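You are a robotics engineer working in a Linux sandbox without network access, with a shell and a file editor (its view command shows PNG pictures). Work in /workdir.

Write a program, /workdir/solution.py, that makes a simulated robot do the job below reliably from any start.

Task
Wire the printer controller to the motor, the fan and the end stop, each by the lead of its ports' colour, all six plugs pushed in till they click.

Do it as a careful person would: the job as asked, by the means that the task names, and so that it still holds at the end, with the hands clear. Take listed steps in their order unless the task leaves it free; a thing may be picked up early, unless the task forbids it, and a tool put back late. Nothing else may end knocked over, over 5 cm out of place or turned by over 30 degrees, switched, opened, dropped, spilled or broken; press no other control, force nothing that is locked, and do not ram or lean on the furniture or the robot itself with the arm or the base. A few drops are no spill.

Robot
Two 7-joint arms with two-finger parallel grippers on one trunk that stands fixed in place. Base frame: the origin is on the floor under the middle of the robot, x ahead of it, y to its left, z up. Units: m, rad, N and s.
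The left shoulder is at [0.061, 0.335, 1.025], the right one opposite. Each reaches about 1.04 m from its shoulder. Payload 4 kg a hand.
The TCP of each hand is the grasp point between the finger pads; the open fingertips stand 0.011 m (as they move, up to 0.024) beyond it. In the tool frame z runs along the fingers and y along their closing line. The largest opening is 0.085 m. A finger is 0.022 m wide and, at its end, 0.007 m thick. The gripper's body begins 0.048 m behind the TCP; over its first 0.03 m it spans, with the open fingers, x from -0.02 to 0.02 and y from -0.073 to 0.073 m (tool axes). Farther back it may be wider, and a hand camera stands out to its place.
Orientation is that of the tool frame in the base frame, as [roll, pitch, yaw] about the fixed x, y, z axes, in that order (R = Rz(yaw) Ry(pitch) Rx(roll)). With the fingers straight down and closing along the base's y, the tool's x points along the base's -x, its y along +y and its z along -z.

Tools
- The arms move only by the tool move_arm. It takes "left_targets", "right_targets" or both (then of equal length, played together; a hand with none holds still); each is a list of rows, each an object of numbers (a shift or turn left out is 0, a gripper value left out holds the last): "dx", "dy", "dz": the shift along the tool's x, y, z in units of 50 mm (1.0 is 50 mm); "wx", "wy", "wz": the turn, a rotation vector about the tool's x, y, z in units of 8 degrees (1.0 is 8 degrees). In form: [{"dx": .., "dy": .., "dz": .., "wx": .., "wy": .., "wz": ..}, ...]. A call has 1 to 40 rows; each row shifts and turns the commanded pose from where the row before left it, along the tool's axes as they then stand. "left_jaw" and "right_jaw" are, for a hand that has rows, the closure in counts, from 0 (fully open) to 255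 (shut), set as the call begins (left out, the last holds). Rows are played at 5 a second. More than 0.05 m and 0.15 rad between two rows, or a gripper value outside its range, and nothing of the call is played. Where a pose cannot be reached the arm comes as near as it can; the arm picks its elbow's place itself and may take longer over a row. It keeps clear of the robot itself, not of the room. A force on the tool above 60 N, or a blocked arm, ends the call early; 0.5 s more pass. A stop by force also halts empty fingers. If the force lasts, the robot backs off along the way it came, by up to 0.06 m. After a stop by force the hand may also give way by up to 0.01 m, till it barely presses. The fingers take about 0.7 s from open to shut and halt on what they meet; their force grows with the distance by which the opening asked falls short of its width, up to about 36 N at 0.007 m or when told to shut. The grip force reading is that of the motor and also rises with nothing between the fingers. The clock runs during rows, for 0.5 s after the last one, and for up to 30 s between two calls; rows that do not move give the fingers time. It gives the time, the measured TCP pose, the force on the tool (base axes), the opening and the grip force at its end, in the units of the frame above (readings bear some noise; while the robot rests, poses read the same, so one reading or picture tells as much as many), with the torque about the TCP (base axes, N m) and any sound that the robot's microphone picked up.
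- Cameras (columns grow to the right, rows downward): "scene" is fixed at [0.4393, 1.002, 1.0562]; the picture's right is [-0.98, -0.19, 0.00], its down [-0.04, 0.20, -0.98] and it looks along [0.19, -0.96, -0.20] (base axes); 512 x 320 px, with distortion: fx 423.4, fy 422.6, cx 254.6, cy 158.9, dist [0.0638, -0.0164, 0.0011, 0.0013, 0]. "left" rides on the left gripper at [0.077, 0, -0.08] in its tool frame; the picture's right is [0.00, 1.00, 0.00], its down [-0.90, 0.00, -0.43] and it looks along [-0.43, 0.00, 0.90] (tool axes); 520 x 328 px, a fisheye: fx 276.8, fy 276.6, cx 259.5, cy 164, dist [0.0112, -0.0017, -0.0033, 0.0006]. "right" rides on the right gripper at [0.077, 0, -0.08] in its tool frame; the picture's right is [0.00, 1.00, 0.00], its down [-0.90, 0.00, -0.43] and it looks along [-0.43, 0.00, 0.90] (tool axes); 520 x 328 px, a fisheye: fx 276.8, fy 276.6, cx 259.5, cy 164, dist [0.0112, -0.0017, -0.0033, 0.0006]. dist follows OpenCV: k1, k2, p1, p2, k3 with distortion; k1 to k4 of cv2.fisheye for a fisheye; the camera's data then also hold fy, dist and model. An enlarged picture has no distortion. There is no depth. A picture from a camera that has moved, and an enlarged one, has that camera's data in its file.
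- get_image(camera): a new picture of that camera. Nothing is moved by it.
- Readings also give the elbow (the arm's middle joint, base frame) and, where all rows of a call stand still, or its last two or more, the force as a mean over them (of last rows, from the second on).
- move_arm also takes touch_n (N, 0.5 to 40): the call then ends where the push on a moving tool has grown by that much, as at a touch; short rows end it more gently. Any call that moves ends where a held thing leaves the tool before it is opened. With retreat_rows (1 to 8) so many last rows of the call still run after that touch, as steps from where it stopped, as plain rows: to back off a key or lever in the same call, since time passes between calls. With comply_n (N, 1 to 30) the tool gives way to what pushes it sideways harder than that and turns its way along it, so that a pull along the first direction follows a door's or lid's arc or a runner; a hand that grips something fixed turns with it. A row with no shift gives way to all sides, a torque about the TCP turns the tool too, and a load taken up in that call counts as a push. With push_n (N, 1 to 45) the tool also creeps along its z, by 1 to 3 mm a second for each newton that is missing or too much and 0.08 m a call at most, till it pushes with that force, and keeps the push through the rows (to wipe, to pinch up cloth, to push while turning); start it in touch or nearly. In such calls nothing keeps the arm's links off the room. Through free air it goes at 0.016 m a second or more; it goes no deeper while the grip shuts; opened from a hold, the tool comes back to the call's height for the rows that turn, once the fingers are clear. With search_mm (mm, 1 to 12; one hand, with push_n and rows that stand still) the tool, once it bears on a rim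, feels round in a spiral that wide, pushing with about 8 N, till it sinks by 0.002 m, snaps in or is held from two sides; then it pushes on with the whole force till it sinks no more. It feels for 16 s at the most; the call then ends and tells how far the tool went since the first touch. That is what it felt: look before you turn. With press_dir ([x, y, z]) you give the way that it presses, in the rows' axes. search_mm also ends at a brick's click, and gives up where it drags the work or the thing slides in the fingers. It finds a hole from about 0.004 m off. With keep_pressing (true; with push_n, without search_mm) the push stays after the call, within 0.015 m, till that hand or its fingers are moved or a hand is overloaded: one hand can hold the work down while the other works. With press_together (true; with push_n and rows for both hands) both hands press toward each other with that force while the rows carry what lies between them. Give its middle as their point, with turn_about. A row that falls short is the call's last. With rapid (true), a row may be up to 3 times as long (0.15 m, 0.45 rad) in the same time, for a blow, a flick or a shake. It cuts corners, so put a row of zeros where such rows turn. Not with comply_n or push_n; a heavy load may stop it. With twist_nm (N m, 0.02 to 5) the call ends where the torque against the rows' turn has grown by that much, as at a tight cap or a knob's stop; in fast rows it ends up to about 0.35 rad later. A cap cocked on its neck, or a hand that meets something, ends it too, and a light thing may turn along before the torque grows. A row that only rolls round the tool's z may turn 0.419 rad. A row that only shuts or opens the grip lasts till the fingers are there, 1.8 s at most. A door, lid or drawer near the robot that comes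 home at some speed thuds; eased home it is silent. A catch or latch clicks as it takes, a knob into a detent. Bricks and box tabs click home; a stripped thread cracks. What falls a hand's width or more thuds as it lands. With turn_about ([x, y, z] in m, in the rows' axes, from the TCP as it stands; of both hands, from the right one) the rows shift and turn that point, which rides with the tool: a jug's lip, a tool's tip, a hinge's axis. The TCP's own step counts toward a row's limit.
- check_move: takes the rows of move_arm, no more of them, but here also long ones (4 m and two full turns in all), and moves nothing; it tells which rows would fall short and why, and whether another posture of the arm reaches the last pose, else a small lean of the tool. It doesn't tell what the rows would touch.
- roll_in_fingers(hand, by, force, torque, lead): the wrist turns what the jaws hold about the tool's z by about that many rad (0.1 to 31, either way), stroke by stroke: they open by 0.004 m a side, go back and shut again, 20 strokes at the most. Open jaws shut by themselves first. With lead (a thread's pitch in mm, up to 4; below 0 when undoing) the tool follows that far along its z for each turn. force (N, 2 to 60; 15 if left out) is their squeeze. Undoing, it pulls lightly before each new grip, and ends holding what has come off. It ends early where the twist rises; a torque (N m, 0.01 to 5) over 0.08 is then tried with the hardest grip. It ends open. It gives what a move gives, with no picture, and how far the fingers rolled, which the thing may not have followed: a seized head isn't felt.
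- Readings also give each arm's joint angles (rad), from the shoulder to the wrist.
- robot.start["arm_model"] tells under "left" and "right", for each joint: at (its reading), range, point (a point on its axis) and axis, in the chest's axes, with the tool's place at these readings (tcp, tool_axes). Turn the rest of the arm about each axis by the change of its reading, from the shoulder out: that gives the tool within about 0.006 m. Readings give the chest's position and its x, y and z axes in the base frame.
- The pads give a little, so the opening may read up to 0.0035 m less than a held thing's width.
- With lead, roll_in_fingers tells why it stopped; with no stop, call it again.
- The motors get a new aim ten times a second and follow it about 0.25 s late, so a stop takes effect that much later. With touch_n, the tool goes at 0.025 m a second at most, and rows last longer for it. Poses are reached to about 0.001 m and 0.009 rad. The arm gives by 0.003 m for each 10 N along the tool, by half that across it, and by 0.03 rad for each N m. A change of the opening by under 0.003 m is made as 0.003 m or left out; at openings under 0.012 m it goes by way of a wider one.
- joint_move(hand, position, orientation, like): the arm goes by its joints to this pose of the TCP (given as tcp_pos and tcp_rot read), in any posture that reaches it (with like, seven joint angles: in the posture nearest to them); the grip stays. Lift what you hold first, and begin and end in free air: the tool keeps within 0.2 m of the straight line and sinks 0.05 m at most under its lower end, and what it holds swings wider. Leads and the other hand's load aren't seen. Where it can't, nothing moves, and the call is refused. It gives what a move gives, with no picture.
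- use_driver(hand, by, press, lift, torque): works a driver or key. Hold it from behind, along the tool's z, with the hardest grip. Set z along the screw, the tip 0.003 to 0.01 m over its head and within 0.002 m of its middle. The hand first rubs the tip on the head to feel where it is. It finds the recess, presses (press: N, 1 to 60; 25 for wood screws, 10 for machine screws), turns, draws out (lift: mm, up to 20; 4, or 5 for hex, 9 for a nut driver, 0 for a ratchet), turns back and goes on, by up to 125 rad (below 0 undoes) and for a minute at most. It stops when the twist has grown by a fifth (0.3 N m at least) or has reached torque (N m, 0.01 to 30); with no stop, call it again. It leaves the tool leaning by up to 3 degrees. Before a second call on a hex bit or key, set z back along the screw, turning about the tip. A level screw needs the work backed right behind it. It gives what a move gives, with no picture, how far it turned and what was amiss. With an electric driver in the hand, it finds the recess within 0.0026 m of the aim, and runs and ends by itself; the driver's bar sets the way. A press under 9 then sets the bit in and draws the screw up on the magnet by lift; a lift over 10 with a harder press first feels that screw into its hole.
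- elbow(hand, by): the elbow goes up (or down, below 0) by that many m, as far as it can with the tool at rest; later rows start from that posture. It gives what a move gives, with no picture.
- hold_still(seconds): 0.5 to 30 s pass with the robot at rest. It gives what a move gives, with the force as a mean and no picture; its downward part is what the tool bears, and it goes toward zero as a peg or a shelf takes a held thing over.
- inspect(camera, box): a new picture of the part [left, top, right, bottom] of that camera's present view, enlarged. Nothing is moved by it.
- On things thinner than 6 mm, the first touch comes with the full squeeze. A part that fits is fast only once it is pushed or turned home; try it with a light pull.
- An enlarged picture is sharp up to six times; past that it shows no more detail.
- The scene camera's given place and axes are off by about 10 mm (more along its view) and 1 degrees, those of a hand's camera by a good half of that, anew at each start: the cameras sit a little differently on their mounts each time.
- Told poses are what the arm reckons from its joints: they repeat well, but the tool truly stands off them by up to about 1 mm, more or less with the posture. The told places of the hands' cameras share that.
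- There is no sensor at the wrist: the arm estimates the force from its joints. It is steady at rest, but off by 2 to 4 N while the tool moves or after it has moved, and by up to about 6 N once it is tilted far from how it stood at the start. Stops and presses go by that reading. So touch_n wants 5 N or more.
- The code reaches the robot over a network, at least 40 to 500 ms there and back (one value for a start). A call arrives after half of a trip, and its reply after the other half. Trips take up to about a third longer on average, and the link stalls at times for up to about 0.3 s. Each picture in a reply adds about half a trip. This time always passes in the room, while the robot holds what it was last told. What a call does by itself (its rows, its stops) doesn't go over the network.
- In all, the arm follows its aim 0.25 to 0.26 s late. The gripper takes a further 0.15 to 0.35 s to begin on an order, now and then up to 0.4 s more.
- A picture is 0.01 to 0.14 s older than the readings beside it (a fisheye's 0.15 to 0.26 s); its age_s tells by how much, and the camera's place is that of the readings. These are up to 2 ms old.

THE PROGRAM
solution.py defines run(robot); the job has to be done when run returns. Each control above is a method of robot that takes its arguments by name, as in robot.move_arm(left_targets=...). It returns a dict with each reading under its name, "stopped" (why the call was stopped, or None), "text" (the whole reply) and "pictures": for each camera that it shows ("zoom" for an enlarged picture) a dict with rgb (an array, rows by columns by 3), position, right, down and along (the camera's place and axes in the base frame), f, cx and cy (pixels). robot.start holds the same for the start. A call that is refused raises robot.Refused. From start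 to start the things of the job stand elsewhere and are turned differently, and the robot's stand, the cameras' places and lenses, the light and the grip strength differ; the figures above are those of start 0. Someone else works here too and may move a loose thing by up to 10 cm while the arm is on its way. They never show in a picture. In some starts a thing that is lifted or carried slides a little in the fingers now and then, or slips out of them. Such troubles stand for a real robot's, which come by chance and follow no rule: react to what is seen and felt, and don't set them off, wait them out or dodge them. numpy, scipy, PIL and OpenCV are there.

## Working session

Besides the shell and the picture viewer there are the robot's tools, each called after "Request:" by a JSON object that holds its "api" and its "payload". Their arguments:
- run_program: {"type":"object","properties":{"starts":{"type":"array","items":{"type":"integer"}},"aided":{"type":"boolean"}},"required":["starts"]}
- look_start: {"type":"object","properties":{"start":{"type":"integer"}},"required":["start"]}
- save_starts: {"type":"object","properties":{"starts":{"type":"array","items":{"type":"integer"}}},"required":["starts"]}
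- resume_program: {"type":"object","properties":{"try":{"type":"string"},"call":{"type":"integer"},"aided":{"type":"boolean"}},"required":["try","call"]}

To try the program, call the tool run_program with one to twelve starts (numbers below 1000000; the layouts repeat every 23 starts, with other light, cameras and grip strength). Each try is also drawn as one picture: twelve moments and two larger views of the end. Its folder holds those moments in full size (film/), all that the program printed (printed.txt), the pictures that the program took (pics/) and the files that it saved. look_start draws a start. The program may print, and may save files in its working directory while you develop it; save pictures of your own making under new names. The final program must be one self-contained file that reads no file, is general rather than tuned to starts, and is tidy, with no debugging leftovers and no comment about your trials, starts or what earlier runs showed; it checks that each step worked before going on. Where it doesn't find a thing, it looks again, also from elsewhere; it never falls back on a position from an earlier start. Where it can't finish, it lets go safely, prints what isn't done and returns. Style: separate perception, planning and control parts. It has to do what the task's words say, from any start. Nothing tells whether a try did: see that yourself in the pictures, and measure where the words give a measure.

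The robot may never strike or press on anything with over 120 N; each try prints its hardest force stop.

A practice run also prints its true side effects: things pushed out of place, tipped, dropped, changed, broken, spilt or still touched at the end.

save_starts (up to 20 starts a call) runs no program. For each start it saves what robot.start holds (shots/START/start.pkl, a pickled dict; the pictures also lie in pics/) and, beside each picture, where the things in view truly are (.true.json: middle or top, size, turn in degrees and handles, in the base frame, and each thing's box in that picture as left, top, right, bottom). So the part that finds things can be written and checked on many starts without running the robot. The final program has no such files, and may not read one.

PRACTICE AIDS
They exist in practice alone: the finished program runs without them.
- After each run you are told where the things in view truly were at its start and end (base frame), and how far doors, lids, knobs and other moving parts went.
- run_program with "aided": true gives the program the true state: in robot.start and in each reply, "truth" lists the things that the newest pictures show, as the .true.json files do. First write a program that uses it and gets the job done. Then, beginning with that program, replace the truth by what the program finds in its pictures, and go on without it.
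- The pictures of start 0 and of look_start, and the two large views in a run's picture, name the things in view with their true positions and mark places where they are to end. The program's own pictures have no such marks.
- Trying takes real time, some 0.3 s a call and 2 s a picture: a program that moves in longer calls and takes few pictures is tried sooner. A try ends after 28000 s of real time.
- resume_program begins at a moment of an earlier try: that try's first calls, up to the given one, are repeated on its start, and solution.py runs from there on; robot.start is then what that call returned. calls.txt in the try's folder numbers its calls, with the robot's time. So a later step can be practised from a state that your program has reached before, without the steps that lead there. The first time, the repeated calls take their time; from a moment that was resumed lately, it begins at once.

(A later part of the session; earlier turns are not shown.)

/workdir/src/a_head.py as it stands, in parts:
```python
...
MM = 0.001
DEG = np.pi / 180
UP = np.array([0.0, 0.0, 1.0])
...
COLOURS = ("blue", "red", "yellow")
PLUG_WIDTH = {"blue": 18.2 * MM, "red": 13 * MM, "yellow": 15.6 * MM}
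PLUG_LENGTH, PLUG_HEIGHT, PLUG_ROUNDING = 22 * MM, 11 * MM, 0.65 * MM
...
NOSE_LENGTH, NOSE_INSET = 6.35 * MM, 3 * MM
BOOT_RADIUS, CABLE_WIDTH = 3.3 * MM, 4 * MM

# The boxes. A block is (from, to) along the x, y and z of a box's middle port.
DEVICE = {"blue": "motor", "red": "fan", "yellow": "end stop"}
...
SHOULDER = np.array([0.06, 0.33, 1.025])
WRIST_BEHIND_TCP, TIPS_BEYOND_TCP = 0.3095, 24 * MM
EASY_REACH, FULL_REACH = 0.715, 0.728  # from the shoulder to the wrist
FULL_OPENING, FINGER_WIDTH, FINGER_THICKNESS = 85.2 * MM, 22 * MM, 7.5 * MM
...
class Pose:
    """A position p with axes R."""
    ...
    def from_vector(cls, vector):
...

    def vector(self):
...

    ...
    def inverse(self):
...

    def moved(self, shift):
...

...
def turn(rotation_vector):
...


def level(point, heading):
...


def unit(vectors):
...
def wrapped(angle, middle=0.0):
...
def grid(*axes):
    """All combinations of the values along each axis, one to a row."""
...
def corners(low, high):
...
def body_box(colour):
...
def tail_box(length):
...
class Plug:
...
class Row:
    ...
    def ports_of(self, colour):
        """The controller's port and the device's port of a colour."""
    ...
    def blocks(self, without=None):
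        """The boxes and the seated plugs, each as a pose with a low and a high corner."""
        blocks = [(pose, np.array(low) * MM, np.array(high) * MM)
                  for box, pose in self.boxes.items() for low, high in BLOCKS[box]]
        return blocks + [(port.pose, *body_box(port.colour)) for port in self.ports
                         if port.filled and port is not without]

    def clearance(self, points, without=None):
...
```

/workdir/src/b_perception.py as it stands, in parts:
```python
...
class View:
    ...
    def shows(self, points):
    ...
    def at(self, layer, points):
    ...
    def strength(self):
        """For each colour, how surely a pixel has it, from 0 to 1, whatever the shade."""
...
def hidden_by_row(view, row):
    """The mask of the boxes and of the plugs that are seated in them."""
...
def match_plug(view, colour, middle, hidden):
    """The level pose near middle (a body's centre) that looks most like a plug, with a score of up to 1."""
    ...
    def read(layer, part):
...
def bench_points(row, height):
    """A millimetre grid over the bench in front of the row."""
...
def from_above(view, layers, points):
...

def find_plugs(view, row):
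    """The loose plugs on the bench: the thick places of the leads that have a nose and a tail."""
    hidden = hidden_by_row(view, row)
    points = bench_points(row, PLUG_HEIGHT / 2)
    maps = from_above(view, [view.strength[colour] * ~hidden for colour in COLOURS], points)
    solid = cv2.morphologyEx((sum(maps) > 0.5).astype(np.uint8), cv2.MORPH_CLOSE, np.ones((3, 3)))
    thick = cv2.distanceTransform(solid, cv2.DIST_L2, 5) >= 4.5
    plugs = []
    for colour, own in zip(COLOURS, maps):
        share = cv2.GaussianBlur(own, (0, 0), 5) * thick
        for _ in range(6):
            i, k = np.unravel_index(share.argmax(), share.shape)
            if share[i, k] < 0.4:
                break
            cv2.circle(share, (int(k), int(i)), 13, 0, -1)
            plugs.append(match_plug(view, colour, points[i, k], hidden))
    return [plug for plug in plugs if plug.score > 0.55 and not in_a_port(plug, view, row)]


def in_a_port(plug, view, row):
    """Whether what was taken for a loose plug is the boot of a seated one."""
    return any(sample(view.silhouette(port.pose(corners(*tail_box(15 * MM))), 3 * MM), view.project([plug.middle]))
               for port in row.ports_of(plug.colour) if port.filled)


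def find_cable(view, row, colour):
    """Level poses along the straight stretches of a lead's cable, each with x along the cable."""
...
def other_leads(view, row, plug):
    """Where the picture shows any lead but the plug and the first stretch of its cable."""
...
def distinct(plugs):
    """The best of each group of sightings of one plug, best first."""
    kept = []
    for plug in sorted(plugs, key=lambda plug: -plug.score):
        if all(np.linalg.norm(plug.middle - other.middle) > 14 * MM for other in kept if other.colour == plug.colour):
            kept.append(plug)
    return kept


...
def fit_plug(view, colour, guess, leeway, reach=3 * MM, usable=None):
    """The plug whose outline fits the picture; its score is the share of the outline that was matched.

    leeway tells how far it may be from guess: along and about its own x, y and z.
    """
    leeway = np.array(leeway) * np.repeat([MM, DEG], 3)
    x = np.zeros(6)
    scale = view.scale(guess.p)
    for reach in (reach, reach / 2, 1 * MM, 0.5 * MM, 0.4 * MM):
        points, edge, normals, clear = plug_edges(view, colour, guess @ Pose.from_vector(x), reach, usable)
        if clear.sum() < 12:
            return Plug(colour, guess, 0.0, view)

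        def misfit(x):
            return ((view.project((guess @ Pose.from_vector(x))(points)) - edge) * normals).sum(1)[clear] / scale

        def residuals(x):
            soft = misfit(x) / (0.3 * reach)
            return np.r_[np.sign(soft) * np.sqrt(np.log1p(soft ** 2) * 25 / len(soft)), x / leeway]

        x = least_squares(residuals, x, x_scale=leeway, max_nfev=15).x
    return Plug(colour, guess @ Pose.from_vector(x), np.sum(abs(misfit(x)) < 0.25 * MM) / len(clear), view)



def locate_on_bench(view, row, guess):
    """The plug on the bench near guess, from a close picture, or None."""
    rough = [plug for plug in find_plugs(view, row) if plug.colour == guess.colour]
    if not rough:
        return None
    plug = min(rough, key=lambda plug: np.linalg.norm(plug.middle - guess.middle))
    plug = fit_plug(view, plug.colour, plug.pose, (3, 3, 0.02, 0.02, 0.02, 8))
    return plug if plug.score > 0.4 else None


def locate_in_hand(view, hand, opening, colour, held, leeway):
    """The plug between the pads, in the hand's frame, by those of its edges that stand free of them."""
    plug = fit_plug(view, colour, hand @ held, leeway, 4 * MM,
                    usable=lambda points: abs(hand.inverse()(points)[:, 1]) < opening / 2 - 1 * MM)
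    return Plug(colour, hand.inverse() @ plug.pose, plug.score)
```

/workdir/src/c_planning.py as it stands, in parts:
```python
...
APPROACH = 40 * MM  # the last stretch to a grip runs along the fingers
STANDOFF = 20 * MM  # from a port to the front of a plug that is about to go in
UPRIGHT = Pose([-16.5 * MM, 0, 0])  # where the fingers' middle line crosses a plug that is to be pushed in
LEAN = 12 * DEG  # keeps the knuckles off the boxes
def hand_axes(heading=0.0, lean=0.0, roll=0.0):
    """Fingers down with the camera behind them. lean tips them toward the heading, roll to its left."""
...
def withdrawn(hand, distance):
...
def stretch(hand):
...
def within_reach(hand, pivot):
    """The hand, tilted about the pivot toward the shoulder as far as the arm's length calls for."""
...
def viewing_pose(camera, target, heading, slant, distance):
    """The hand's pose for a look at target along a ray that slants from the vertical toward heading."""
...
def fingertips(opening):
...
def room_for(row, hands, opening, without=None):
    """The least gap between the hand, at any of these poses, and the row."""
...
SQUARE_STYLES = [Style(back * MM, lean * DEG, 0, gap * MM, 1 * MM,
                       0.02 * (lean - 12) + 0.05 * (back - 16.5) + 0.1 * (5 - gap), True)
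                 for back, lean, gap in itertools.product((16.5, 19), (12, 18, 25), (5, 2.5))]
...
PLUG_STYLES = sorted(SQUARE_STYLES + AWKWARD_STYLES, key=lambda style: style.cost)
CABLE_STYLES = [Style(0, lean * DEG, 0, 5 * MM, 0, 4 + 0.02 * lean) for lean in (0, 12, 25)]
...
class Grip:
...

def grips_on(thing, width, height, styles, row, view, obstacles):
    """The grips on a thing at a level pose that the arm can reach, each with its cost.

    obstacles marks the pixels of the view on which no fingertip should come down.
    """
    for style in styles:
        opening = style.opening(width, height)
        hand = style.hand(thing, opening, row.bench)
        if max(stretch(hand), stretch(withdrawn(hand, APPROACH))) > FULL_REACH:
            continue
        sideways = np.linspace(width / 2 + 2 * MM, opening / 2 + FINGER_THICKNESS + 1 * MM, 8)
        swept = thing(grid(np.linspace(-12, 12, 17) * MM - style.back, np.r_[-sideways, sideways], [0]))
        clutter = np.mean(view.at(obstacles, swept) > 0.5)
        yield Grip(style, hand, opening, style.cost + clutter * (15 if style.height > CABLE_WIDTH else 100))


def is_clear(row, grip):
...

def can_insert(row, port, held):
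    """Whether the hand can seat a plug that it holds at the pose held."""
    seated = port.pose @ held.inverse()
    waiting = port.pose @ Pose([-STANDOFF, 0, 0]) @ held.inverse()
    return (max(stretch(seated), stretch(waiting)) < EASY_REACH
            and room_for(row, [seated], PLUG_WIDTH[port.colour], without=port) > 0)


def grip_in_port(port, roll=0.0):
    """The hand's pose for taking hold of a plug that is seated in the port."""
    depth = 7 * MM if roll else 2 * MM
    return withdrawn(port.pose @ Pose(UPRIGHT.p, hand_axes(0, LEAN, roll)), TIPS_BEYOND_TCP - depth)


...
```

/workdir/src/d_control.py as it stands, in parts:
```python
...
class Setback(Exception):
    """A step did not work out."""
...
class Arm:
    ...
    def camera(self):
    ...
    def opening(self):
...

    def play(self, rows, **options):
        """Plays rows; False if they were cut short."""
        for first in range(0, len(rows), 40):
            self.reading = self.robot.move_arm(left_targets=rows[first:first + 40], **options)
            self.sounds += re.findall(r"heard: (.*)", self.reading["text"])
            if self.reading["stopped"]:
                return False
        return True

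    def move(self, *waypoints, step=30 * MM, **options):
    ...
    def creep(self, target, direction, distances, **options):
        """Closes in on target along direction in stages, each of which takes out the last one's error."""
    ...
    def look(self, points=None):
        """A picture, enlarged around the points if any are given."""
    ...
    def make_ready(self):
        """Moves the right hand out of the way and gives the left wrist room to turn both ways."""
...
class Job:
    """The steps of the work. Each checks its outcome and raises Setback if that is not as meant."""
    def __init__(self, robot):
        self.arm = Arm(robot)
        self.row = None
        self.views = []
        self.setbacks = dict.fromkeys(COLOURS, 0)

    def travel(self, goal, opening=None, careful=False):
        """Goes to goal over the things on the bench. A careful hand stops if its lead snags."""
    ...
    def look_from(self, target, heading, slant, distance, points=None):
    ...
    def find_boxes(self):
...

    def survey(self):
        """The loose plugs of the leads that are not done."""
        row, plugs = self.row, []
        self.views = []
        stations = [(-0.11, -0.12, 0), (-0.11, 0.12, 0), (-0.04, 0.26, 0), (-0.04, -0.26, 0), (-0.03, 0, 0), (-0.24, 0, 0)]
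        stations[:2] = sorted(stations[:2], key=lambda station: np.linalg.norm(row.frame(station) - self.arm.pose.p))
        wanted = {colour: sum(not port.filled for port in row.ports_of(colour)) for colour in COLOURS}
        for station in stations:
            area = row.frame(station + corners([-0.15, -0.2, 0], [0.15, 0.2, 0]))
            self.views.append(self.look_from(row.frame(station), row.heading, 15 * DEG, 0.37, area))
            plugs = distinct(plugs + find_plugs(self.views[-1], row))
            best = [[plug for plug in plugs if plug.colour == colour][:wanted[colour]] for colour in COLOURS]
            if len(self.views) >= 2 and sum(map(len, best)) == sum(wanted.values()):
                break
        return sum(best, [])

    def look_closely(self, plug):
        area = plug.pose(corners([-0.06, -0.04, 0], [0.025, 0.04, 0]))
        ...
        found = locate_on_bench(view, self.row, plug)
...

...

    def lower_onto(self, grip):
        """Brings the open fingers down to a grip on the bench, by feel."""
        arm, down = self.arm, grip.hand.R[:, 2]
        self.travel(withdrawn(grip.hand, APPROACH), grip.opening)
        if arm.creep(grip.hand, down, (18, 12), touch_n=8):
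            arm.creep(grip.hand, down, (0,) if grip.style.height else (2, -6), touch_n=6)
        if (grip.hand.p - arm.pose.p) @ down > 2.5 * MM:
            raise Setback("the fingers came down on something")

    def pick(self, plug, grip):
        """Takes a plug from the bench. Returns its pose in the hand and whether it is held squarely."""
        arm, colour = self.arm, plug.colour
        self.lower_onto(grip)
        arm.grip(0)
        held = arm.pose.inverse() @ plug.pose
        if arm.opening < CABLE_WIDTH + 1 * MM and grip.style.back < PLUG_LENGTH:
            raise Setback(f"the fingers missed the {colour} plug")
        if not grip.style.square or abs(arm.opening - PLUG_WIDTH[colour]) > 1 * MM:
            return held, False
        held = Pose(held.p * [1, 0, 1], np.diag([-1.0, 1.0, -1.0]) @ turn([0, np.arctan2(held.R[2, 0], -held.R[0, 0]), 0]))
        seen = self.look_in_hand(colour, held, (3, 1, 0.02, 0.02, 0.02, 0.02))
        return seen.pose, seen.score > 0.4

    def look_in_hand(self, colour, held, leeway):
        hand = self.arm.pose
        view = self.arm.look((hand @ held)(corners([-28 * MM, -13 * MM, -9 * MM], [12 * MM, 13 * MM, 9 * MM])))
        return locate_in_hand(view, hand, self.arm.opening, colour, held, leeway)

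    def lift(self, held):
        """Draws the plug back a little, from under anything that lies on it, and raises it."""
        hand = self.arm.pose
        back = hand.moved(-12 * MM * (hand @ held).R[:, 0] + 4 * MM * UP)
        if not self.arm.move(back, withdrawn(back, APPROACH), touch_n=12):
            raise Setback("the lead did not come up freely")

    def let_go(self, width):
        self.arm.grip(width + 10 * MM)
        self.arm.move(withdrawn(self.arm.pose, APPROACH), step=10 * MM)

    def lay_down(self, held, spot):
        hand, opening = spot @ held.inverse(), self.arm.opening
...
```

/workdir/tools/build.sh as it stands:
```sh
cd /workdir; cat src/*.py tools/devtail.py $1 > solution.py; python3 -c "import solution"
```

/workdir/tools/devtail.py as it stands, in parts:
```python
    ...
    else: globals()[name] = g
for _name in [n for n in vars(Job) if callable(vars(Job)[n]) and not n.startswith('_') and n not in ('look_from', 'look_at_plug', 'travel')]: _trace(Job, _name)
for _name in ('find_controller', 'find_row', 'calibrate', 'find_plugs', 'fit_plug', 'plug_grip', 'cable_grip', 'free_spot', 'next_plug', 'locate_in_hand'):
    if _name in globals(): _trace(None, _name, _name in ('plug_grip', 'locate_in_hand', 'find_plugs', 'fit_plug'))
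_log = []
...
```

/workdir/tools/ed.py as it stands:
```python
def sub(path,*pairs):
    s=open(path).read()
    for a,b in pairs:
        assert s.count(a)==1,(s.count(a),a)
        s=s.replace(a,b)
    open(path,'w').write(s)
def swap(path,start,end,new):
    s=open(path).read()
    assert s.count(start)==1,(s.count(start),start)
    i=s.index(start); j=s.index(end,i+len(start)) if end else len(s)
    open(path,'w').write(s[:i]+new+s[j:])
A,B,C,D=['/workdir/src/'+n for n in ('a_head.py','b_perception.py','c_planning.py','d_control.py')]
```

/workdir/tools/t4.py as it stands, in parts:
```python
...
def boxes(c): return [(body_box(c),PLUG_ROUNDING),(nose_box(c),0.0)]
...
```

```bash
cd /workdir && python3 - <<'EOF'
exec(open('tools/ed.py').read())
sub(A,
 ("BOOT_RADIUS, CABLE_WIDTH = 3.3 * MM, 4 * MM\n", "BOOT_RADIUS, CABLE_WIDTH = 3.3 * MM, 4 * MM\nSLACK_SPAN = 0.28  # over this distance a lead still has its slack\n"),
 ("""        return blocks + [(port.pose, *body_box(port.colour)) for port in self.ports
                         if port.filled and port is not without]
""","""        return blocks + [(port.pose, *box) for port in self.ports if port.filled and port is not without
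                         for box in (body_box(port.colour), tail_box(25 * MM))]
"""))
sub(B,
 ("""    thick = cv2.distanceTransform(solid, cv2.DIST_L2, 5) >= 4.5
""","""    _, labels, extents, _ = cv2.connectedComponentsWithStats(solid)
    on_a_lead = np.hypot(extents[:, cv2.CC_STAT_WIDTH], extents[:, cv2.CC_STAT_HEIGHT])[labels] > 48
    thick = on_a_lead & (cv2.distanceTransform(solid, cv2.DIST_L2, 5) >= 4.5)
"""),
 ("""score > 0.55 and not in_a_port(plug, view, row)]""","""score > 0.55 and not is_a_boot(plug, view, row)]"""),
 ("def in_a_port(plug, view, row):","def is_a_boot(plug, view, row):"),
 ("""len(clear), view)



def""","""len(clear), view)


def"""),
)
swap(B,"def locate_in_hand(",None,'''def locate_in_hand(view, hand, opening, colour, held, leeway):
    """The plug between the pads, in the hand's frame, by those of its edges that stand free of them."""
    def fit(guess):
        return fit_plug(view, colour, hand @ guess, leeway, 4 * MM,
                        usable=lambda points: abs(hand.inverse()(points)[:, 1]) < opening / 2 - 1 * MM)

    plug = fit(held)
    if plug.score < 0.6 and leeway[4] > 1:
        slides = grid(np.array([-6, 0, 6]) * MM, [0], [0], [0], np.array([-15, 0, 15]) * DEG, [0])
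        plug = max((fit(held @ Pose.from_vector(slide)) for slide in slides), key=lambda plug: plug.score)
    return Plug(colour, hand.inverse() @ plug.pose, plug.score)


def locate_in_port(view, port):
    """The plug that is in the port, wholly or in part, or None."""
    fits = [fit_plug(view, port.colour, port.pose @ Pose([-out, 0, 0]), (3, 1, 0.3, 1, 2, 5), 2.5 * MM,
                     usable=lambda points: port.pose.inverse()(points)[:, 0] < -7 * MM)
            for out in (0, 4 * MM)]
    plug = max(fits, key=lambda plug: plug.score)
    return plug if plug.score > 0.5 else None


def is_home(plug, port):
    return plug is not None and port.pose.inverse()(plug.pose.p)[0] > -2 * MM


''')
sub(C,
 ('''def grips_on(thing, width, height, styles, row, view, obstacles):
    """The grips on a thing at a level pose that the arm can reach, each with its cost.

    obstacles marks the pixels of the view on which no fingertip should come down.
    """''','''def count_near(pose, others, distance):
    return sum(np.linalg.norm(pose.p - other.p) < distance for other in others)


def grips_on(thing, width, height, styles, row, view, obstacles, misses):
    """The grips on a thing at a level pose that the arm can reach, each with its cost.

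    obstacles marks the pixels of the view on which no fingertip should come down.
    misses are the hand's poses at grips that failed.
    """'''),
 ('''        yield Grip(style, hand, opening, style.cost + clutter * (15 if style.height > CABLE_WIDTH else 100))
''','''        cost = style.cost + clutter * (15 if style.height > CABLE_WIDTH else 100)
        yield Grip(style, hand, opening, cost + 1.2 * count_near(hand, misses, 7 * MM))
'''))
swap(C,"def grip_in_port(",None,'''def grip_in_port(plug_pose, roll=0.0):
    """The hand's pose for taking hold of a plug that sticks in a port."""
    depth = 7 * MM if roll else 2 * MM
    return withdrawn(plug_pose @ Pose(UPRIGHT.p, hand_axes(0, LEAN, roll)), TIPS_BEYOND_TCP - depth)


def roll_for(port):
    """The hand's roll at the port: none if an upright hand reaches it, else across the plug's diagonal."""
    toward_shoulder = -np.sign(port.pose.inverse()(SHOULDER)[1])
    for roll in toward_shoulder * np.array([0, 34, 42, 50]) * DEG:
        hand = grip_in_port(port.pose, roll)
        if max(stretch(hand), stretch(hand.moved(-STANDOFF * port.pose.R[:, 0]))) < EASY_REACH - 3 * MM:
            break
    return roll


def plug_grip(row, plug, port, misses):
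    """The best grip on a loose plug that is meant for the port, or None."""
    grips = grips_on(plug.pose, PLUG_WIDTH[plug.colour], PLUG_HEIGHT, PLUG_STYLES,
                     row, plug.view, other_leads(plug.view, row, plug), misses)
    for grip in sorted(grips, key=lambda grip: grip.cost):
        if grip.cost > 5:
            break
        if is_clear(row, grip) and (not grip.style.square or can_insert(row, port, grip.hand.inverse() @ plug.pose)):
            return grip
    return None


def cable_grip(row, plug, view, misses):
    """The best grip on a plug's cable, as near to the plug as may be, or None."""
    obstacles = view.leads * ~hidden_by_row(view, row)
    grips = []
    for pose in find_cable(view, row, plug.colour):
        distance = np.linalg.norm(pose.p - plug.pose([-45 * MM, 0, 0]))
        for heading in wrapped(pose.heading + np.array([0, np.pi]), row.heading):
            if distance < 0.15 and abs(heading - row.heading) < 105 * DEG:
                for grip in grips_on(level(pose.p, heading), CABLE_WIDTH + 3 * MM, 0, CABLE_STYLES,
                                     row, view, obstacles, misses):
                    grip.cost += distance / 0.05
                    grips.append(grip)
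    return next((grip for grip in sorted(grips, key=lambda grip: grip.cost) if is_clear(row, grip)), None)


def anchors_of(row, colour):
    """Where a lead's cable is held by a seated plug."""
    return [port.pose([-50 * MM, 0, 0]) for port in row.ports_of(colour) if port.filled]


def free_spot(row, plug, views, tried):
    """A level pose on the bench, near the plug's, where it would lie free and could be taken squarely.

    tried are spots where it has been laid before.
    """
    style = SQUARE_STYLES[0]
    hand = style.hand(level([0, 0, PLUG_HEIGHT / 2], 0), style.opening(PLUG_WIDTH[plug.colour], PLUG_HEIGHT), 0)
    swivelled = [level([0, 0, -PLUG_HEIGHT / 2], angle) @ hand for angle in (-20 * DEG, 20 * DEG)]
    area = grid(np.arange(-50, 12, 3) * MM, np.arange(-27, 28, 3) * MM, [0])
    obstacles = [other_leads(view, row, plug) for view in views]
    spots = []
    for x, y, angle in grid(np.arange(-130, -30, 10) * MM, np.arange(-220, 221, 10) * MM, np.array([0, -20, 20]) * DEG):
        spot = row.frame @ level([x, y, PLUG_HEIGHT / 2], angle)
        distance = np.linalg.norm(spot.p - plug.pose.p)
        if distance > 0.25 or max(stretch(spot @ hand) for hand in swivelled) > EASY_REACH - 3 * MM:
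            continue
        clutter = np.max([view.at(layer, spot(area)) * view.shows(spot(area))
                          for view, layer in zip(views, obstacles)], 0).mean()
        taut = sum(max(np.linalg.norm(spot([-50 * MM, 0, 0]) - anchor) - 0.7 * SLACK_SPAN, 0)
                   for anchor in anchors_of(row, plug.colour))
        spots.append((distance + 3 * clutter + 5 * taut + 0.03 * abs(angle) + 0.15 * count_near(spot, tried, 15 * MM), spot))
    return min(spots, key=lambda spot: spot[0], default=(0, plug.pose))[1]


def tug_shift(row, plug, grasp, spot):
    """How to move a grasp on a plug's cable so that the plug follows toward the spot and the lead stays slack."""
    wanted = spot.p - plug.pose.p
    wanted = unit(wanted) * np.clip(np.linalg.norm(wanted), 0.04, 0.1)
    span = SLACK_SPAN - np.linalg.norm(grasp - plug.pose.p)

    def cost(shift):
        taut = sum(max(np.linalg.norm(grasp + shift - anchor) - max(span, np.linalg.norm(grasp - anchor)), 0)
                   for anchor in anchors_of(row, plug.colour))
        push = max(shift @ plug.pose.R[:, 0], 0)
        return np.linalg.norm(shift - wanted) + 10 * taut + push + (np.linalg.norm(shift) < 0.03)

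    return min(grid(*[np.arange(-100, 101, 10) * MM] * 2, [0]), key=cost)


# The order of work.

def port_for(row, plug, plugs):
    """The port to which a plug goes next, and whether that would cross its lead."""
    controller, device = row.ports_of(plug.colour)
    if controller.filled or device.filled:
        return (device if controller.filled else controller), False
    mates = [other.middle for other in plugs if other is not plug]
    reference = mates[0] if mates else (controller.pose.p + device.pose.p) / 2
    on_device_side = (plug.middle - reference) @ (device.pose.p - controller.pose.p) > 0
    if roll_for(device):
        return controller, not on_device_side
    return (device if on_device_side else controller), False


def next_plug(row, plugs, misses, setbacks):
    """Which of a lead's loose plugs to take next, with its port. After setbacks the lead may end up crossed."""
    def cost(plug):
        port, crossed = port_for(row, plug, plugs)
        grip = plug_grip(row, plug, port, misses)
        return (grip.cost if grip else 5) + crossed * max(6 - setbacks, 0)

    plug = min(plugs, key=cost)
    return plug, port_for(row, plug, plugs)[0]


''')
sub(D,
 ('''        self.views = []
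        self.setbacks = dict.fromkeys(COLOURS, 0)
''','''        self.views = []  # of the bench, from the last survey
        self.load = None  # the plug between the fingers, in the hand's frame
        self.hanging = {}  # by port, plugs that stick in it but are not home
        self.misses = []  # the hand's poses at grips that failed
        self.spots = []  # where plugs have been laid down
'''))
swap(D,"    def survey(self):","    def look_closely",'''    def survey(self, colour):
        """The loose plugs of a lead."""
        row, plugs = self.row, []
        wanted = sum(not port.filled for port in row.ports_of(colour))
        side = np.sign(row.frame.inverse()(row.boxes[DEVICE[colour]].p)[1])
        stations = [(-0.11, 0.11 * side, 0), (-0.11, -0.11 * side, 0), (-0.04, 0.26 * side, 0), (-0.03, 0, 0),
                    (-0.24, 0, 0), (-0.04, -0.26 * side, 0)]
        self.views = []
        for station in stations:
            area = row.frame(station + corners([-0.15, -0.2, 0], [0.15, 0.2, 0]))
            self.views.append(self.look_from(row.frame(station), row.heading, 15 * DEG, 0.37, area))
            plugs = distinct(plugs + find_plugs(self.views[-1], row, colour))
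            if sum(plug.score > 0.75 for plug in plugs) >= wanted:
                break
        if not plugs:
            raise Setback(f"no loose {colour} plug was found")
        return plugs[:wanted]

    def check_ports(self, ports):
        """Looks whether each port has its plug. One counts as home only if it was also heard to click."""
        for box, pose in self.row.boxes.items():
            pending = [port for port in ports if port.box == box]
            for aside, slant in ((0, 15), (-30, 25), (30, 25)):
                if not pending:
                    break
                area = np.vstack([port.pose(corners([-0.045, -0.02, 0], [0.01, 0.02, 0])) for port in pending])
                view = self.look_from(area.mean(0), pose.heading + aside * DEG, slant * DEG, 0.2, area)
                for port in list(pending):
                    self.hanging[port] = plug = locate_in_port(view, port)
                    if port.filled and is_home(plug, port):
                        self.hanging[port] = None
                    elif port.filled:
                        continue
                    pending.remove(port)
            for port in pending:
                port.filled = False

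''')
swap(D,"    def lower_onto(self, grip):",None,'''    def lower_onto(self, grip):
        """Brings the open fingers down to a grip on the bench, by feel."""
        arm, down = self.arm, grip.hand.R[:, 2]
        self.travel(withdrawn(grip.hand, APPROACH), grip.opening)
        if arm.creep(grip.hand, down, (18, 12), touch_n=8):
            arm.creep(grip.hand, down, (0,) if grip.style.height else (2, -6), touch_n=6)
        if (grip.hand.p - arm.pose.p) @ down > 2.5 * MM:
            self.misses.append(grip.hand)
            raise Setback("the fingers came down on something")

    def pick(self, plug, grip):
        """Takes a plug from the bench. True if it is held squarely enough to be pushed into a port."""
        arm, colour = self.arm, plug.colour
        self.lower_onto(grip)
        arm.grip(0)
        if arm.opening < (CABLE_WIDTH + 1 * MM if grip.style.back < PLUG_LENGTH else CABLE_WIDTH / 2):
            self.misses.append(grip.hand)
            raise Setback(f"the fingers missed the {colour} plug")
        self.load = Plug(colour, arm.pose.inverse() @ plug.pose)
        square = grip.style.square and abs(arm.opening - PLUG_WIDTH[colour]) < 1 * MM
        if square:
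            self.load.pose = squared(self.load.pose)
            seen = self.look_in_hand((3, 1, 0.02, 0.02, 0.02, 0.02))
            if seen.score > 0.4:
                self.load = seen
        self.lift()
        return square

    def look_in_hand(self, leeway):
        hand, load = self.arm.pose, self.load
        view = self.arm.look((hand @ load.pose)(corners([-28 * MM, -13 * MM, -9 * MM], [12 * MM, 13 * MM, 9 * MM])))
        return locate_in_hand(view, hand, self.arm.opening, load.colour, load.pose, leeway)

    def lift(self):
        """Draws the plug back a little, from under anything that lies on it, and raises it."""
        hand = self.arm.pose
        back = hand.moved(-12 * MM * (hand @ self.load.pose).R[:, 0] + 4 * MM * UP)
        if not self.arm.move(back, withdrawn(back, APPROACH), touch_n=12):
            raise Setback(f"the {self.load.colour} lead did not come up freely")

    def let_go(self):
        self.load = None
        self.arm.grip(self.arm.opening + 10 * MM)
        self.arm.move(withdrawn(self.arm.pose, APPROACH), step=10 * MM)

    def set_down(self):
        """Lowers the plug till it or a finger touches, and lets go."""
        arm = self.arm
        lowest = min(arm.pose(fingertips(arm.opening))[:, 2].min(), (arm.pose @ self.load.pose).p[2] - PLUG_HEIGHT / 2)
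        arm.move(arm.pose.moved((self.row.bench + 1 * MM - lowest) * UP), step=3 * MM, touch_n=7)
        self.let_go()

    def lay_down(self):
        """Takes the plug to a spot where it can be gripped squarely, and leaves it there."""
        plug = Plug(self.load.colour, self.arm.pose @ self.load.pose)
        spot = free_spot(self.row, plug, self.views, self.spots)
        self.spots.append(spot)
        self.travel((spot @ self.load.pose.inverse()).moved(25 * MM * UP), careful=True)
        self.set_down()

    def check_hold(self, port, width):
        """Looks at the plug in the hand anew, in case it has slid."""
        colour, held = self.load.colour, self.load.pose
        if abs(self.arm.opening - width) > 2 * MM:
            raise Setback(f"the {colour} plug slipped in the fingers")
        seen = self.look_in_hand((3, 1, 3, 0.3, 8, 0.3))
        if seen.score < 0.45:
            raise Setback(f"the {colour} plug was not seen well between the fingers")
        self.load.pose = updated_hold(held, seen.pose, self.arm.camera.p)
        if not can_insert(self.row, port, self.load.pose):
            raise Setback(f"the {colour} plug slid too far in the fingers")

    def push_home(self, port, feel):
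        """One push into the port, straight or feeling round for the slot. True if the plug clicked."""
        arm, axis = self.arm, port.pose.R[:, 0]
        seated = port.pose @ self.load.pose.inverse()
        arm.move(seated.moved(-26 * MM * axis), step=10 * MM, touch_n=12)
        arm.creep(seated, axis, (20, 15, 10.5), touch_n=8)
        arm.sounds.clear()
        if feel:
            arm.play([{}] * 5, push_n=22, search_mm=4, press_dir=(axis @ arm.pose.R).tolist())
        else:
            arm.move(seated.moved(11 * MM * axis), step=1.2 * MM, touch_n=21)
        if not arm.heard("snap") and (seated.p - arm.pose.p) @ axis < NOSE_LENGTH - 1 * MM:
            arm.move(arm.pose.moved(20 * MM * axis), step=1.2 * MM, touch_n=30)
        push = -arm.force @ axis
        if push > 7:
            arm.move(arm.pose.moved(-0.45 * MM * push * axis), step=2 * MM)
        return arm.heard("snap") and not arm.heard("pop")

    def insert(self, port):
        """Seats the plug that the hand holds, and lets go of it."""
        arm, width = self.arm, self.arm.opening
        for attempt in range(3):
            waiting = port.pose @ Pose([-55 * MM, 0, 0])
            hand = within_reach(waiting @ self.load.pose.inverse(), waiting.p)
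            if attempt:
                arm.move(hand, step=5 * MM, touch_n=12)
            else:
                self.travel(hand, careful=True)
            self.check_hold(port, width)
            if self.push_home(port, feel=attempt > 0):
                port.filled = True
                return self.let_go()
            self.draw_out(port)
        raise Setback(f"the plug did not click into {port}")

    def draw_out(self, port):
        arm, start = self.arm, self.arm.pose
        arm.move(start.moved(-28 * MM * port.pose.R[:, 0]), step=1.5 * MM, touch_n=40)
        if np.linalg.norm(arm.pose.p - start.p) < 20 * MM:
            self.load = None
            raise Setback(f"the plug did not come out of {port}")

    def transfer(self, source, pose, target):
        """Takes the plug that sticks in one port at pose, rolling the hand as need be, and seats it in the target."""
        arm, roll = self.arm, roll_for(target)
        hand = grip_in_port(pose, roll)
        width = PLUG_WIDTH[source.colour] * np.cos(roll) + PLUG_HEIGHT * abs(np.sin(roll))
        self.travel(withdrawn(hand, APPROACH), width + 8 * MM)
        if not arm.creep(hand, hand.R[:, 2], (22, 8, 0), touch_n=10):
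            raise Setback(f"the fingers met something on their way to {source}")
        arm.grip(0)
        if abs(arm.opening - width) > 2 * MM:
            raise Setback(f"the fingers got no hold on the plug in {source}")
        self.load = Plug(source.colour, arm.pose.inverse() @ pose)
        self.draw_out(source)
        source.filled = False
        self.insert(target)

    def tug(self, plug):
        """Moves a plug that can't be gripped toward a free spot by its cable."""
        arm = self.arm
        view = arm.look(plug.pose(corners([-0.17, -0.1, 0], [0, 0.1, 0])))
        grips = [cable_grip(self.row, plug, seen, self.misses) for seen in (view, *self.views)]
        grip = next((grip for grip in grips if grip), None)
        if grip is None:
            raise Setback(f"there is no way to take hold of the {plug.colour} lead")
        spot = free_spot(self.row, plug, self.views, self.spots)
        self.lower_onto(grip)
        arm.grip(0)
        self.misses.append(grip.hand)
        if arm.opening < CABLE_WIDTH / 2:
            raise Setback(f"the fingers missed the {plug.colour} cable")
        shift = tug_shift(self.row, plug, arm.pose([0, 0, TIPS_BEYOND_TCP]), spot)
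        raised = arm.pose.moved(4 * MM * UP)
        arm.move(raised, raised.moved(shift), touch_n=7)
        self.let_go()

    def recover(self):
        """Frees the hand. What it still holds is laid down, at a free spot if the hand gets there."""
        if self.load and self.arm.opening > CABLE_WIDTH / 2:
            try:
                self.lay_down()
            except Setback:
                self.set_down()
        else:
            self.let_go()

    # The whole.

    def step(self, colour, setbacks):
        """Brings a lead one step nearer to being wired."""
        controller, device = self.row.ports_of(colour)
        for port in (device, controller):
            plug = self.hanging.pop(port, None)
            if plug:
                return self.transfer(port, plug.pose, port)
        if controller.filled and not device.filled and roll_for(device):
            return self.transfer(controller, controller.pose, device)
        plug, port = next_plug(self.row, self.survey(colour), self.misses, setbacks)
        plug = self.look_closely(plug)
        grip = plug_grip(self.row, plug, port, self.misses)
        if grip is None:
            self.tug(plug)
        elif self.pick(plug, grip):
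            self.insert(port)
        else:
            self.lay_down()

    def wire(self, colour):
        ports, setbacks = self.row.ports_of(colour), 0
        for _ in range(14):
            if all(port.filled for port in ports):
                break
            try:
                self.step(colour, setbacks)
            except Setback as setback:
                print(f"Setback: {setback}.")
                setbacks += 1
                self.recover()
                self.check_ports(ports)

    def work(self):
        self.arm.make_ready()
        self.find_boxes()
        for _ in range(3):
            for colour in COLOURS:
                self.wire(colour)
            self.check_ports(self.row.ports)
            if all(port.filled for port in self.row.ports):
                break

    def finish(self):
        """Empties the hand and takes it clear of the work."""
        if self.row:
            if self.load:
                self.recover()
            self.travel(viewing_pose(self.arm.camera, self.row.frame([-0.1, 0, 0]), self.row.heading, 30 * DEG, 0.4),
                        FULL_OPENING)

    def report(self):
        if self.row is None:
            return "Not done: no lead is wired."
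        empty = [str(port) for port in self.row.ports if not port.filled]
        return f"Not done: {', '.join(empty)}." if empty else "Done: all six plugs clicked and are seen to be home."


def run(robot):
    job = Job(robot)
    for part in (job.work, job.finish):
        try:
            part()
        except (Setback, robot.Refused) as trouble:
            print(f"Stopped: {trouble}.")
    print(job.report())
''')
sub(D,('''    def play(self, rows, **options):''','''    def heard(self, sound):
        return any(sound in heard for heard in self.sounds)

    def play(self, rows, **options):'''))
sub(C,('''def grip_in_port(plug_pose''','''def squared(held):
    """A plug's pose in the hand once the pads have centred it and laid its sides flat."""
    pitch = np.arctan2(held.R[2, 0], -held.R[0, 0])
    return Pose(held.p * [1, 0, 1], np.diag([-1.0, 1.0, -1.0]) @ turn([0, pitch, 0]))


def updated_hold(held, seen, eye):
    """A plug's pose in the hand after a new look. Unless it has slid, only the shift across the sight line is trusted."""
    change = (held.inverse() @ seen).vector()
    ray = unit(held.inverse()(eye))
    across = change[:3] - ray * (ray @ change[:3])
    if np.linalg.norm(across) > 1 * MM or abs(change[4]) > 3 * DEG or np.linalg.norm(change[:3]) > 4 * MM:
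        return seen
    return held @ Pose(across)


def grip_in_port(plug_pose'''),
 ("return (max(stretch(seated), stretch(waiting)) < EASY_REACH\n            and room_for(row, [seated], PLUG_WIDTH[port.colour], without=port) > 0)",
  "return (max(stretch(seated), stretch(waiting)) < EASY_REACH + margin\n            and room_for(row, [seated], PLUG_WIDTH[port.colour], without=port) > -margin / 4)"),
 ("def can_insert(row, port, held):","def can_insert(row, port, held, margin=0.0):"))
sub(D,("can_insert(self.row, port, self.load.pose):","can_insert(self.row, port, self.load.pose, 8 * MM):"))
swap(B,"def find_plugs(view, row):","def is_a_boot",'''def find_plugs(view, row, colour):
    """A lead's loose plugs on the bench: its thick places that have a nose and a tail."""
    hidden = hidden_by_row(view, row)
    points = bench_points(row, PLUG_HEIGHT / 2)
    own, every = from_above(view, [view.strength[colour] * ~hidden, view.leads * ~hidden], points)
    solid = cv2.morphologyEx((every > 0.5).astype(np.uint8), cv2.MORPH_CLOSE, np.ones((3, 3)))
    _, labels, extents, _ = cv2.connectedComponentsWithStats(solid)
    on_a_lead = np.hypot(extents[:, cv2.CC_STAT_WIDTH], extents[:, cv2.CC_STAT_HEIGHT])[labels] > 48
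    share = cv2.GaussianBlur(own, (0, 0), 5) * on_a_lead * (cv2.distanceTransform(solid, cv2.DIST_L2, 5) >= 4.5)
    plugs = []
    for _ in range(6):
        i, k = np.unravel_index(share.argmax(), share.shape)
        if share[i, k] < 0.4:
            break
        cv2.circle(share, (int(k), int(i)), 13, 0, -1)
        plugs.append(match_plug(view, colour, points[i, k], hidden))
    return [plug for plug in plugs if plug.score > 0.55 and not is_a_boot(plug, view, row)]


''')
sub(B,("rough = [plug for plug in find_plugs(view, row) if plug.colour == guess.colour]","rough = find_plugs(view, row, guess.colour)"),
 ("for other in kept if other.colour == plug.colour):","for other in kept):"))
sub('/workdir/tools/devtail.py',("'next_plug', 'locate_in_hand')","'next_plug', 'locate_in_port', 'tug_shift')"),
 ("'find_plugs', 'fit_plug', 'plug_grip'","'find_plugs', 'plug_grip'"),
 ("_name in ('plug_grip', 'locate_in_hand', 'find_plugs', 'fit_plug')","_name in ('locate_in_port',)"),
 ("not in ('look_from', 'look_at_plug', 'travel')","not in ('look_from', 'report', 'travel', 'work', 'finish', 'step')"))
EOF
sh tools/build.sh; cat > tools/brief.sh <<'EOF'
# usage: brief.sh run  -- one line per decision
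grep -E '> pick|! |> transfer|> tug|tug_shift|free_spot|heard|REFUSED|< look_in_hand|> push_home.*True|locate_in_port|Error' runs/$1*/out.txt | grep -v '! wire' | sed -E 's/ q \[[^]]*\]//; s/^ +//; s/Plug\(/(/g; s/ +/ /g; s/Grip\(Style//; s/74[56]\.[0-9]+ ?\] \[ ?-?0\. -?0\.//g; s/stopped in row.*/STOP/; s/\) stretch.*//; s/(stretch [0-9.]+).*/\1/' | cut -c1-${2:-170}
cat runs/$1*/printed.txt; tail -3 runs/$1*/calls.txt | cut -c1-80 | tail -1
EOF
```

```text
(no output)
```

Request:
{"api": "run_program", "payload": {"starts": [1,9]}}

```text
start 1: the program ran to its end; ended at 2409 s after 925 calls; force stops 0; side effects: none; picture: runs/012_start1/film.png
truly, at the start (base frame, m): blue lead middle [0.558, 0.13, 0.744]; blue plug middle [0.507, 0.225, 0.745], turned 1.0 degrees; blue plug middle [0.607, 0.225, 0.746], turned 1.0 degrees; red lead middle [0.609, 0.199, 0.743]; red plug middle [0.544, 0.283, 0.745], turned 10.0 degrees; red plug middle [0.642, 0.3, 0.745], turned 10.0 degrees; yellow lead middle [0.834, 0.221, 0.743]; yellow plug middle [0.748, 0.29, 0.745], turned 21.0 degrees; yellow plug middle [0.851, 0.329, 0.745], turned 21.0 degrees
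truly, at the end (base frame, m): blue lead middle [0.566, 0.267, 0.768]; blue plug middle [0.46, 0.336, 0.774], turned 0.0 degrees; blue plug middle [0.572, 0.335, 0.773], turned 7.0 degrees; red lead middle [0.706, 0.253, 0.755]; red plug middle [0.62, 0.336, 0.774], turned 1.0 degrees; red plug middle [0.76, 0.336, 0.773], turned 1.0 degrees; yellow lead middle [0.759, 0.253, 0.758]; yellow plug middle [0.664, 0.212, 0.75], turned -24.0 degrees; yellow plug middle [0.835, 0.336, 0.774], turned 180.0 degrees; red stepper driver middle [0.95, 0.238, 0.751], turned -4.0 degrees; purple stepper driver middle [0.95, 0.298, 0.751], turned -9.0 degrees
Setback: the fingers came down on something.
Setback: the hand was stopped on its way.
Setback: the yellow plug is no longer where it was seen.
Setback: the yellow plug is no longer where it was seen.
Setback: the yellow plug is no longer where it was seen.
Setback: the yellow plug is no longer where it was seen.
Setback: the fingers came down on something.
Setback: the yellow plug is no longer where it was seen.
Setback: the yellow plug is no longer where it was seen.
Setback: the yellow plug is no longer where it was seen.
Setback: the fingers came down on something.
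Setback: the fingers came down on something.
Setback: the fingers came down on something.
Setback: the fingers came down on something.
Setback: the fingers came down on something.
Setback: the fingers came down on something.
Setback: the yellow plug is no longer where it was seen.
Setback: the fingers came down on something.
Setback: the fingers came down on something.
Setback: the fingers came down on something.
Setback: the fingers came down on something.
Setback: the fingers came down on something.
Setback: the fingers came down on something.
Setback: the fingers came down on something.
Setback: the fingers came down on something.
Setback: the fingers came down on something.
Setback: the fingers came down on something.
Setback: the fingers came down on something.
Setback: the fingers came down on something.
Setback: the fingers came down on something.
Setback: the fingers came down on something.
Setback: the fingers came down on something.
Setback: the fingers came down on something.
Setback: the fingers came down on something.
Setback: the yellow plug is no longer where it was seen.
Setback: the fingers came down on something.
Setback: the fingers came down on something.
Setback: the fingers came down on something.
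Setback: the fingers came down on something.
Not done: the controller's yellow port.

start 9: the program ran to its end; ended at 1223 s after 665 calls; force stops 0; side effects: none; picture: runs/012_start9/film.png
truly, at the start (base frame, m): blue lead middle [0.474, 0.043, 0.743]; blue plug middle [0.399, 0.119, 0.745], turned 17.0 degrees; blue plug middle [0.495, 0.148, 0.745], turned 17.0 degrees; red lead middle [0.551, 0.131, 0.743]; red plug middle [0.51, 0.237, 0.745], turned -15.0 degrees; red plug middle [0.606, 0.212, 0.745], turned -15.0 degrees; yellow lead middle [0.769, 0.09, 0.743]; yellow plug middle [0.744, 0.197, 0.745], turned -17.0 degrees; yellow plug middle [0.849, 0.165, 0.745], turned -17.0 degrees
truly, at the end (base frame, m): blue lead middle [0.514, 0.144, 0.757]; blue plug middle [0.46, 0.236, 0.774], turned -2.0 degrees; blue plug middle [0.57, 0.236, 0.774], turned 0.0 degrees; red lead middle [0.71, 0.149, 0.759]; red plug middle [0.62, 0.236, 0.774], turned 0.0 degrees; red plug middle [0.76, 0.235, 0.773], turned 0.0 degrees; yellow lead middle [0.794, 0.143, 0.759]; yellow plug middle [0.835, 0.236, 0.774], turned -1.0 degrees; yellow plug middle [0.742, 0.205, 0.75], turned 32.0 degrees; red stepper driver middle [0.95, 0.138, 0.751], turned -4.0 degrees
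Setback: the yellow plug is no longer where it was seen.
Setback: the yellow plug is no longer where it was seen.
Setback: the yellow plug is no longer where it was seen.
Setback: the yellow plug is no longer where it was seen.
Setback: the yellow plug is no longer where it was seen.
Setback: the yellow plug is no longer where it was seen.
Setback: the yellow plug is no longer where it was seen.
Setback: the yellow plug is no longer where it was seen.
Setback: the yellow plug is no longer where it was seen.
Setback: the yellow plug is no longer where it was seen.
Setback: the yellow plug is no longer where it was seen.
Setback: the yellow plug is no longer where it was seen.
Setback: the yellow plug is no longer where it was seen.
Setback: the yellow plug is no longer where it was seen.
Setback: the yellow plug is no longer where it was seen.
Setback: the yellow plug is no longer where it was seen.
Setback: the yellow plug is no longer where it was seen.
Setback: the yellow plug is no longer where it was seen.
Setback: the yellow plug is no longer where it was seen.
Setback: the yellow plug is no longer where it was seen.
Setback: the yellow plug is no longer where it was seen.
Setback: the yellow plug is no longer where it was seen.
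Setback: the yellow plug is no longer where it was seen.
Setback: the yellow plug is no longer where it was seen.
Setback: the yellow plug is no longer where it was seen.
Setback: the yellow plug is no longer where it was seen.
Setback: the yellow plug is no longer where it was seen.
Setback: the yellow plug is no longer where it was seen.
Setback: the yellow plug is no longer where it was seen.
Setback: the yellow plug is no longer where it was seen.
Setback: the yellow plug is no longer where it was seen.
Setback: the yellow plug is no longer where it was seen.
Setback: the yellow plug is no longer where it was seen.
Setback: the yellow plug is no longer where it was seen.
Setback: the yellow plug is no longer where it was seen.
Setback: the yellow plug is no longer where it was seen.
Setback: the yellow plug is no longer where it was seen.
Not done: the controller's yellow port.
```

```bash
cd /workdir; sh tools/brief.sh 012_start9 | grep -v Setback: | head -60
```

```text
> pick( (blue <[396.04 128.61  106.5]> s=0.99) (back 16.5 lean 12 roll 0 gap 5.0 h 1 sq True) cost 0.00 stretch 0.461
< look_in_hand (blue <[-16.23 0.51 26.04] [-180. -12. -180.]> s=1.00)
< look_in_hand (blue <[-16.42 0.42 26.37] [-180. -12.3 -180. ]> s=1.00)
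#48 t104 move 19 {'touch_n': 30} <[459.8 227.5 797.8] [-180. 8.9 -91.5]> F [1.5, -24.6, -1.0] o 18.0 heard: snap
> pick( (blue <[492.11 157.67  107.]> s=0.94) (back 25.0 lean 0 roll 0 gap 3.0 h 5 sq False) cost 4.27 stretch 0.484
= free_spot() -> <[477.22 138.62  89.7]> 0.1s
> pick( (blue <[498.78 150.97  68.9]> s=0.99) (back -2.0 lean 0 roll 0 gap 3.0 h 5 sq False) cost 4.19 stretch 0.477
= free_spot() -> <[447.22 138.78  89.7]> 0.3s
> pick( (blue <[496.3 162.51  70.3]> s=0.99) (back 25.0 lean 0 roll 0 gap 3.0 h 5 sq False) cost 3.94 stretch 0.472
= free_spot() -> <[467.38 168.67  69.7]> 0.3s
> pick( (blue <[492.6 188.14  90.1]> s=1.00) (back -2.0 lean 0 roll 0 gap 3.0 h 5 sq False) cost 4.75 stretch 0.458
= free_spot() -> <[547.44 178.24  89.7]> 0.1s
> pick( (blue <[551.45 180.71  80.6]> s=1.00) (back 16.5 lean 12 roll 0 gap 5.0 h 1 sq True) cost 0.00 stretch 0.533
< look_in_hand (blue <[-17.22 0.06 25.51] [-180. -11.9 -180. ]> s=0.53)
< look_in_hand (blue <[-17.54 0.46 25.71] [-180. -13.9 -180. ]> s=1.00)
#125 t274 move 21 {'touch_n': 21} <[570.1 225.7 795.5] [179.8 10.8 -90.7]> F [0.2, -15.7, -0.4] o 18.0 heard: snap
> pick( (red <[608.87 221.71  75.]> s=0.99) (back 16.5 lean 12 roll 0 gap 5.0 h 1 sq True) cost 0.00 stretch 0.562
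< look_in_hand (red <[-16.05 0.1 25.73] [180. -11.8 180. ]> s=1.00)
< look_in_hand (red <[-16.5 0.32 25.93] [-180. -12.3 -180. ]> s=1.00)
#148 t321 move 20 {'touch_n': 21} <[619.8 226.6 796.6] [-179.7 10.6 -90.7]> F [3.9, -15.2, -0.8] o 12.8 heard: snap
> transfer( controller/red <[620.11 247.63 773.99] [ 0. 0. 89.7]> fan/red )
#157 t343 move 21 {'touch_n': 40} <[610.3 200.9 787.6] [-145.6 10. -83.8]> F [2.2, -1.6, -1.5] o 16.7 heard: pop
< look_in_hand (red <[-16.69 0.13 21.77] [-146.3 -12. 179.8]> s=0.84)
#164 t365 move 20 {'touch_n': 21} <[750.3 226.9 788.8] [-145.9 9.5 -84.5]> F [-3.7, -11.5, -1.7] o 16.7 heard: snap
> pick( (red <[585.31 191.67  118.5]> s=0.99) (back 16.5 lean 12 roll 0 gap 5.0 h 1 sq True) cost 0.00 stretch 0.607
< look_in_hand (red <[-17.2 0.62 24.81] [180. -12. 180.]> s=1.00)
< look_in_hand (red <[-16.63 0.41 24.72] [179.9 -12.6 179.9]> s=1.00)
#185 t407 move 20 {'touch_n': 21} <[620. 226.3 795.3] [179.9 11.4 -90.6]> F [-1.7, -14.8, -1.6] o 12.8 heard: snap
> pick( (yellow <[852.32 175.26  73.]> s=1.00) (back 11.0 lean 0 roll -17 gap 3.0 h 0 sq False) cost 2.85 stretch 0.710
= free_spot() -> <[697.54 197.42  89.7]> 0.1s
> pick( (yellow <[742.26 196.  32.5]> s=1.00) (back 16.5 lean 12 roll 0 gap 5.0 h 1 sq True) cost 0.00 stretch 0.638
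< look_in_hand (yellow <[-17.49 -0.05 25.22] [-180. -11.6 -180. ]> s=1.00)
< look_in_hand (yellow <[-17.77 0.5 25.06] [-179.9 -10.8 -179.9]> s=1.00)
#221 t490 move 20 {'touch_n': 21} <[669.9 226.1 795.6] [-179.8 10.6 -90.4]> F [0.6, -12.0, -0.9] o 15.6 heard: snap
> transfer( controller/yellow <[670.1 247.36 773.99] [ 0. 0. 89.7]> end stop/yellow )
#230 t511 move 21 {'touch_n': 40} <[661.3 200.5 788.6] [-145.3 9.9 -83.5]> F [0.1, -1.2, -0.9] o 18.7 heard: pop
< look_in_hand (yellow <[-16.99 -0.06 21.47] [-146.2 -11.7 -179.7]> s=0.95)
#237 t534 move 20 {'touch_n': 21} <[825.4 227.7 788.5] [-145.4 9.1 -84.4]> F [2.7, -11.4, -2.6] o 18.7 heard: snap
> pick( (yellow <[738.51 185.96  145.6]> s=0.49) (back -2.0 lean 0 roll -8 gap 3.0 h 0 sq False) cost 3.03 stretch 0.677
= free_spot() -> <[717.6 207.32  69.7]> 0.1s
> pick( (yellow <[720.12 192.13  140.8]> s=0.64) (back 18.0 lean 0 roll 0 gap 3.0 h 0 sq False) cost 2.14 stretch 0.692
= free_spot() -> <[677.6 207.53  109.7]> 0.3s
! look_closely Setback('the yellow plug is no longer where it was seen')
= locate_in_port(V278 controller/yellow ) -> None 0.0s
= locate_in_port(V280 end stop/yellow ) -> (yellow <[835.18 246.99 774.19] [-0.4 0.6 88.6]> s=1.00) 0.1s
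! look_closely Setback('the yellow plug is no longer where it was seen')
= locate_in_port(V288 controller/yellow ) -> None 0.0s
= locate_in_port(V290 end stop/yellow ) -> (yellow <[835.11 246.83 774.18] [-0.5 0.5 88.5]> s=1.00) 0.1s
! look_closely Setback('the yellow plug is no longer where it was seen')
= locate_in_port(V298 controller/yellow ) -> None 0.0s
= locate_in_port(V300 end stop/yellow ) -> (yellow <[835.33 247.02 774.18] [-0.5 0.6 88.5]> s=1.00) 0.1s
! look_closely Setback('the yellow plug is no longer where it was seen')
= locate_in_port(V308 controller/yellow ) -> None 0.0s
= locate_in_port(V310 end stop/yellow ) -> (yellow <[835.24 247.04 774.2 ] [-0.4 0.7 88.6]> s=1.00) 0.1s
! look_closely Setback('the yellow plug is no longer where it was seen')
= locate_in_port(V318 controller/yellow ) -> None 0.0s
= locate_in_port(V320 end stop/yellow ) -> (yellow <[835.17 247.06 774.19] [-0.5 0.6 88.6]> s=1.00) 0.2s
! look_closely Setback('the yellow plug is no longer where it was seen')
= locate_in_port(V328 controller/yellow ) -> None 0.0s
= locate_in_port(V330 end stop/yellow ) -> (yellow <[835.11 246.74 774.18] [-0.5 0.6 88.6]> s=1.00) 0.1s
```

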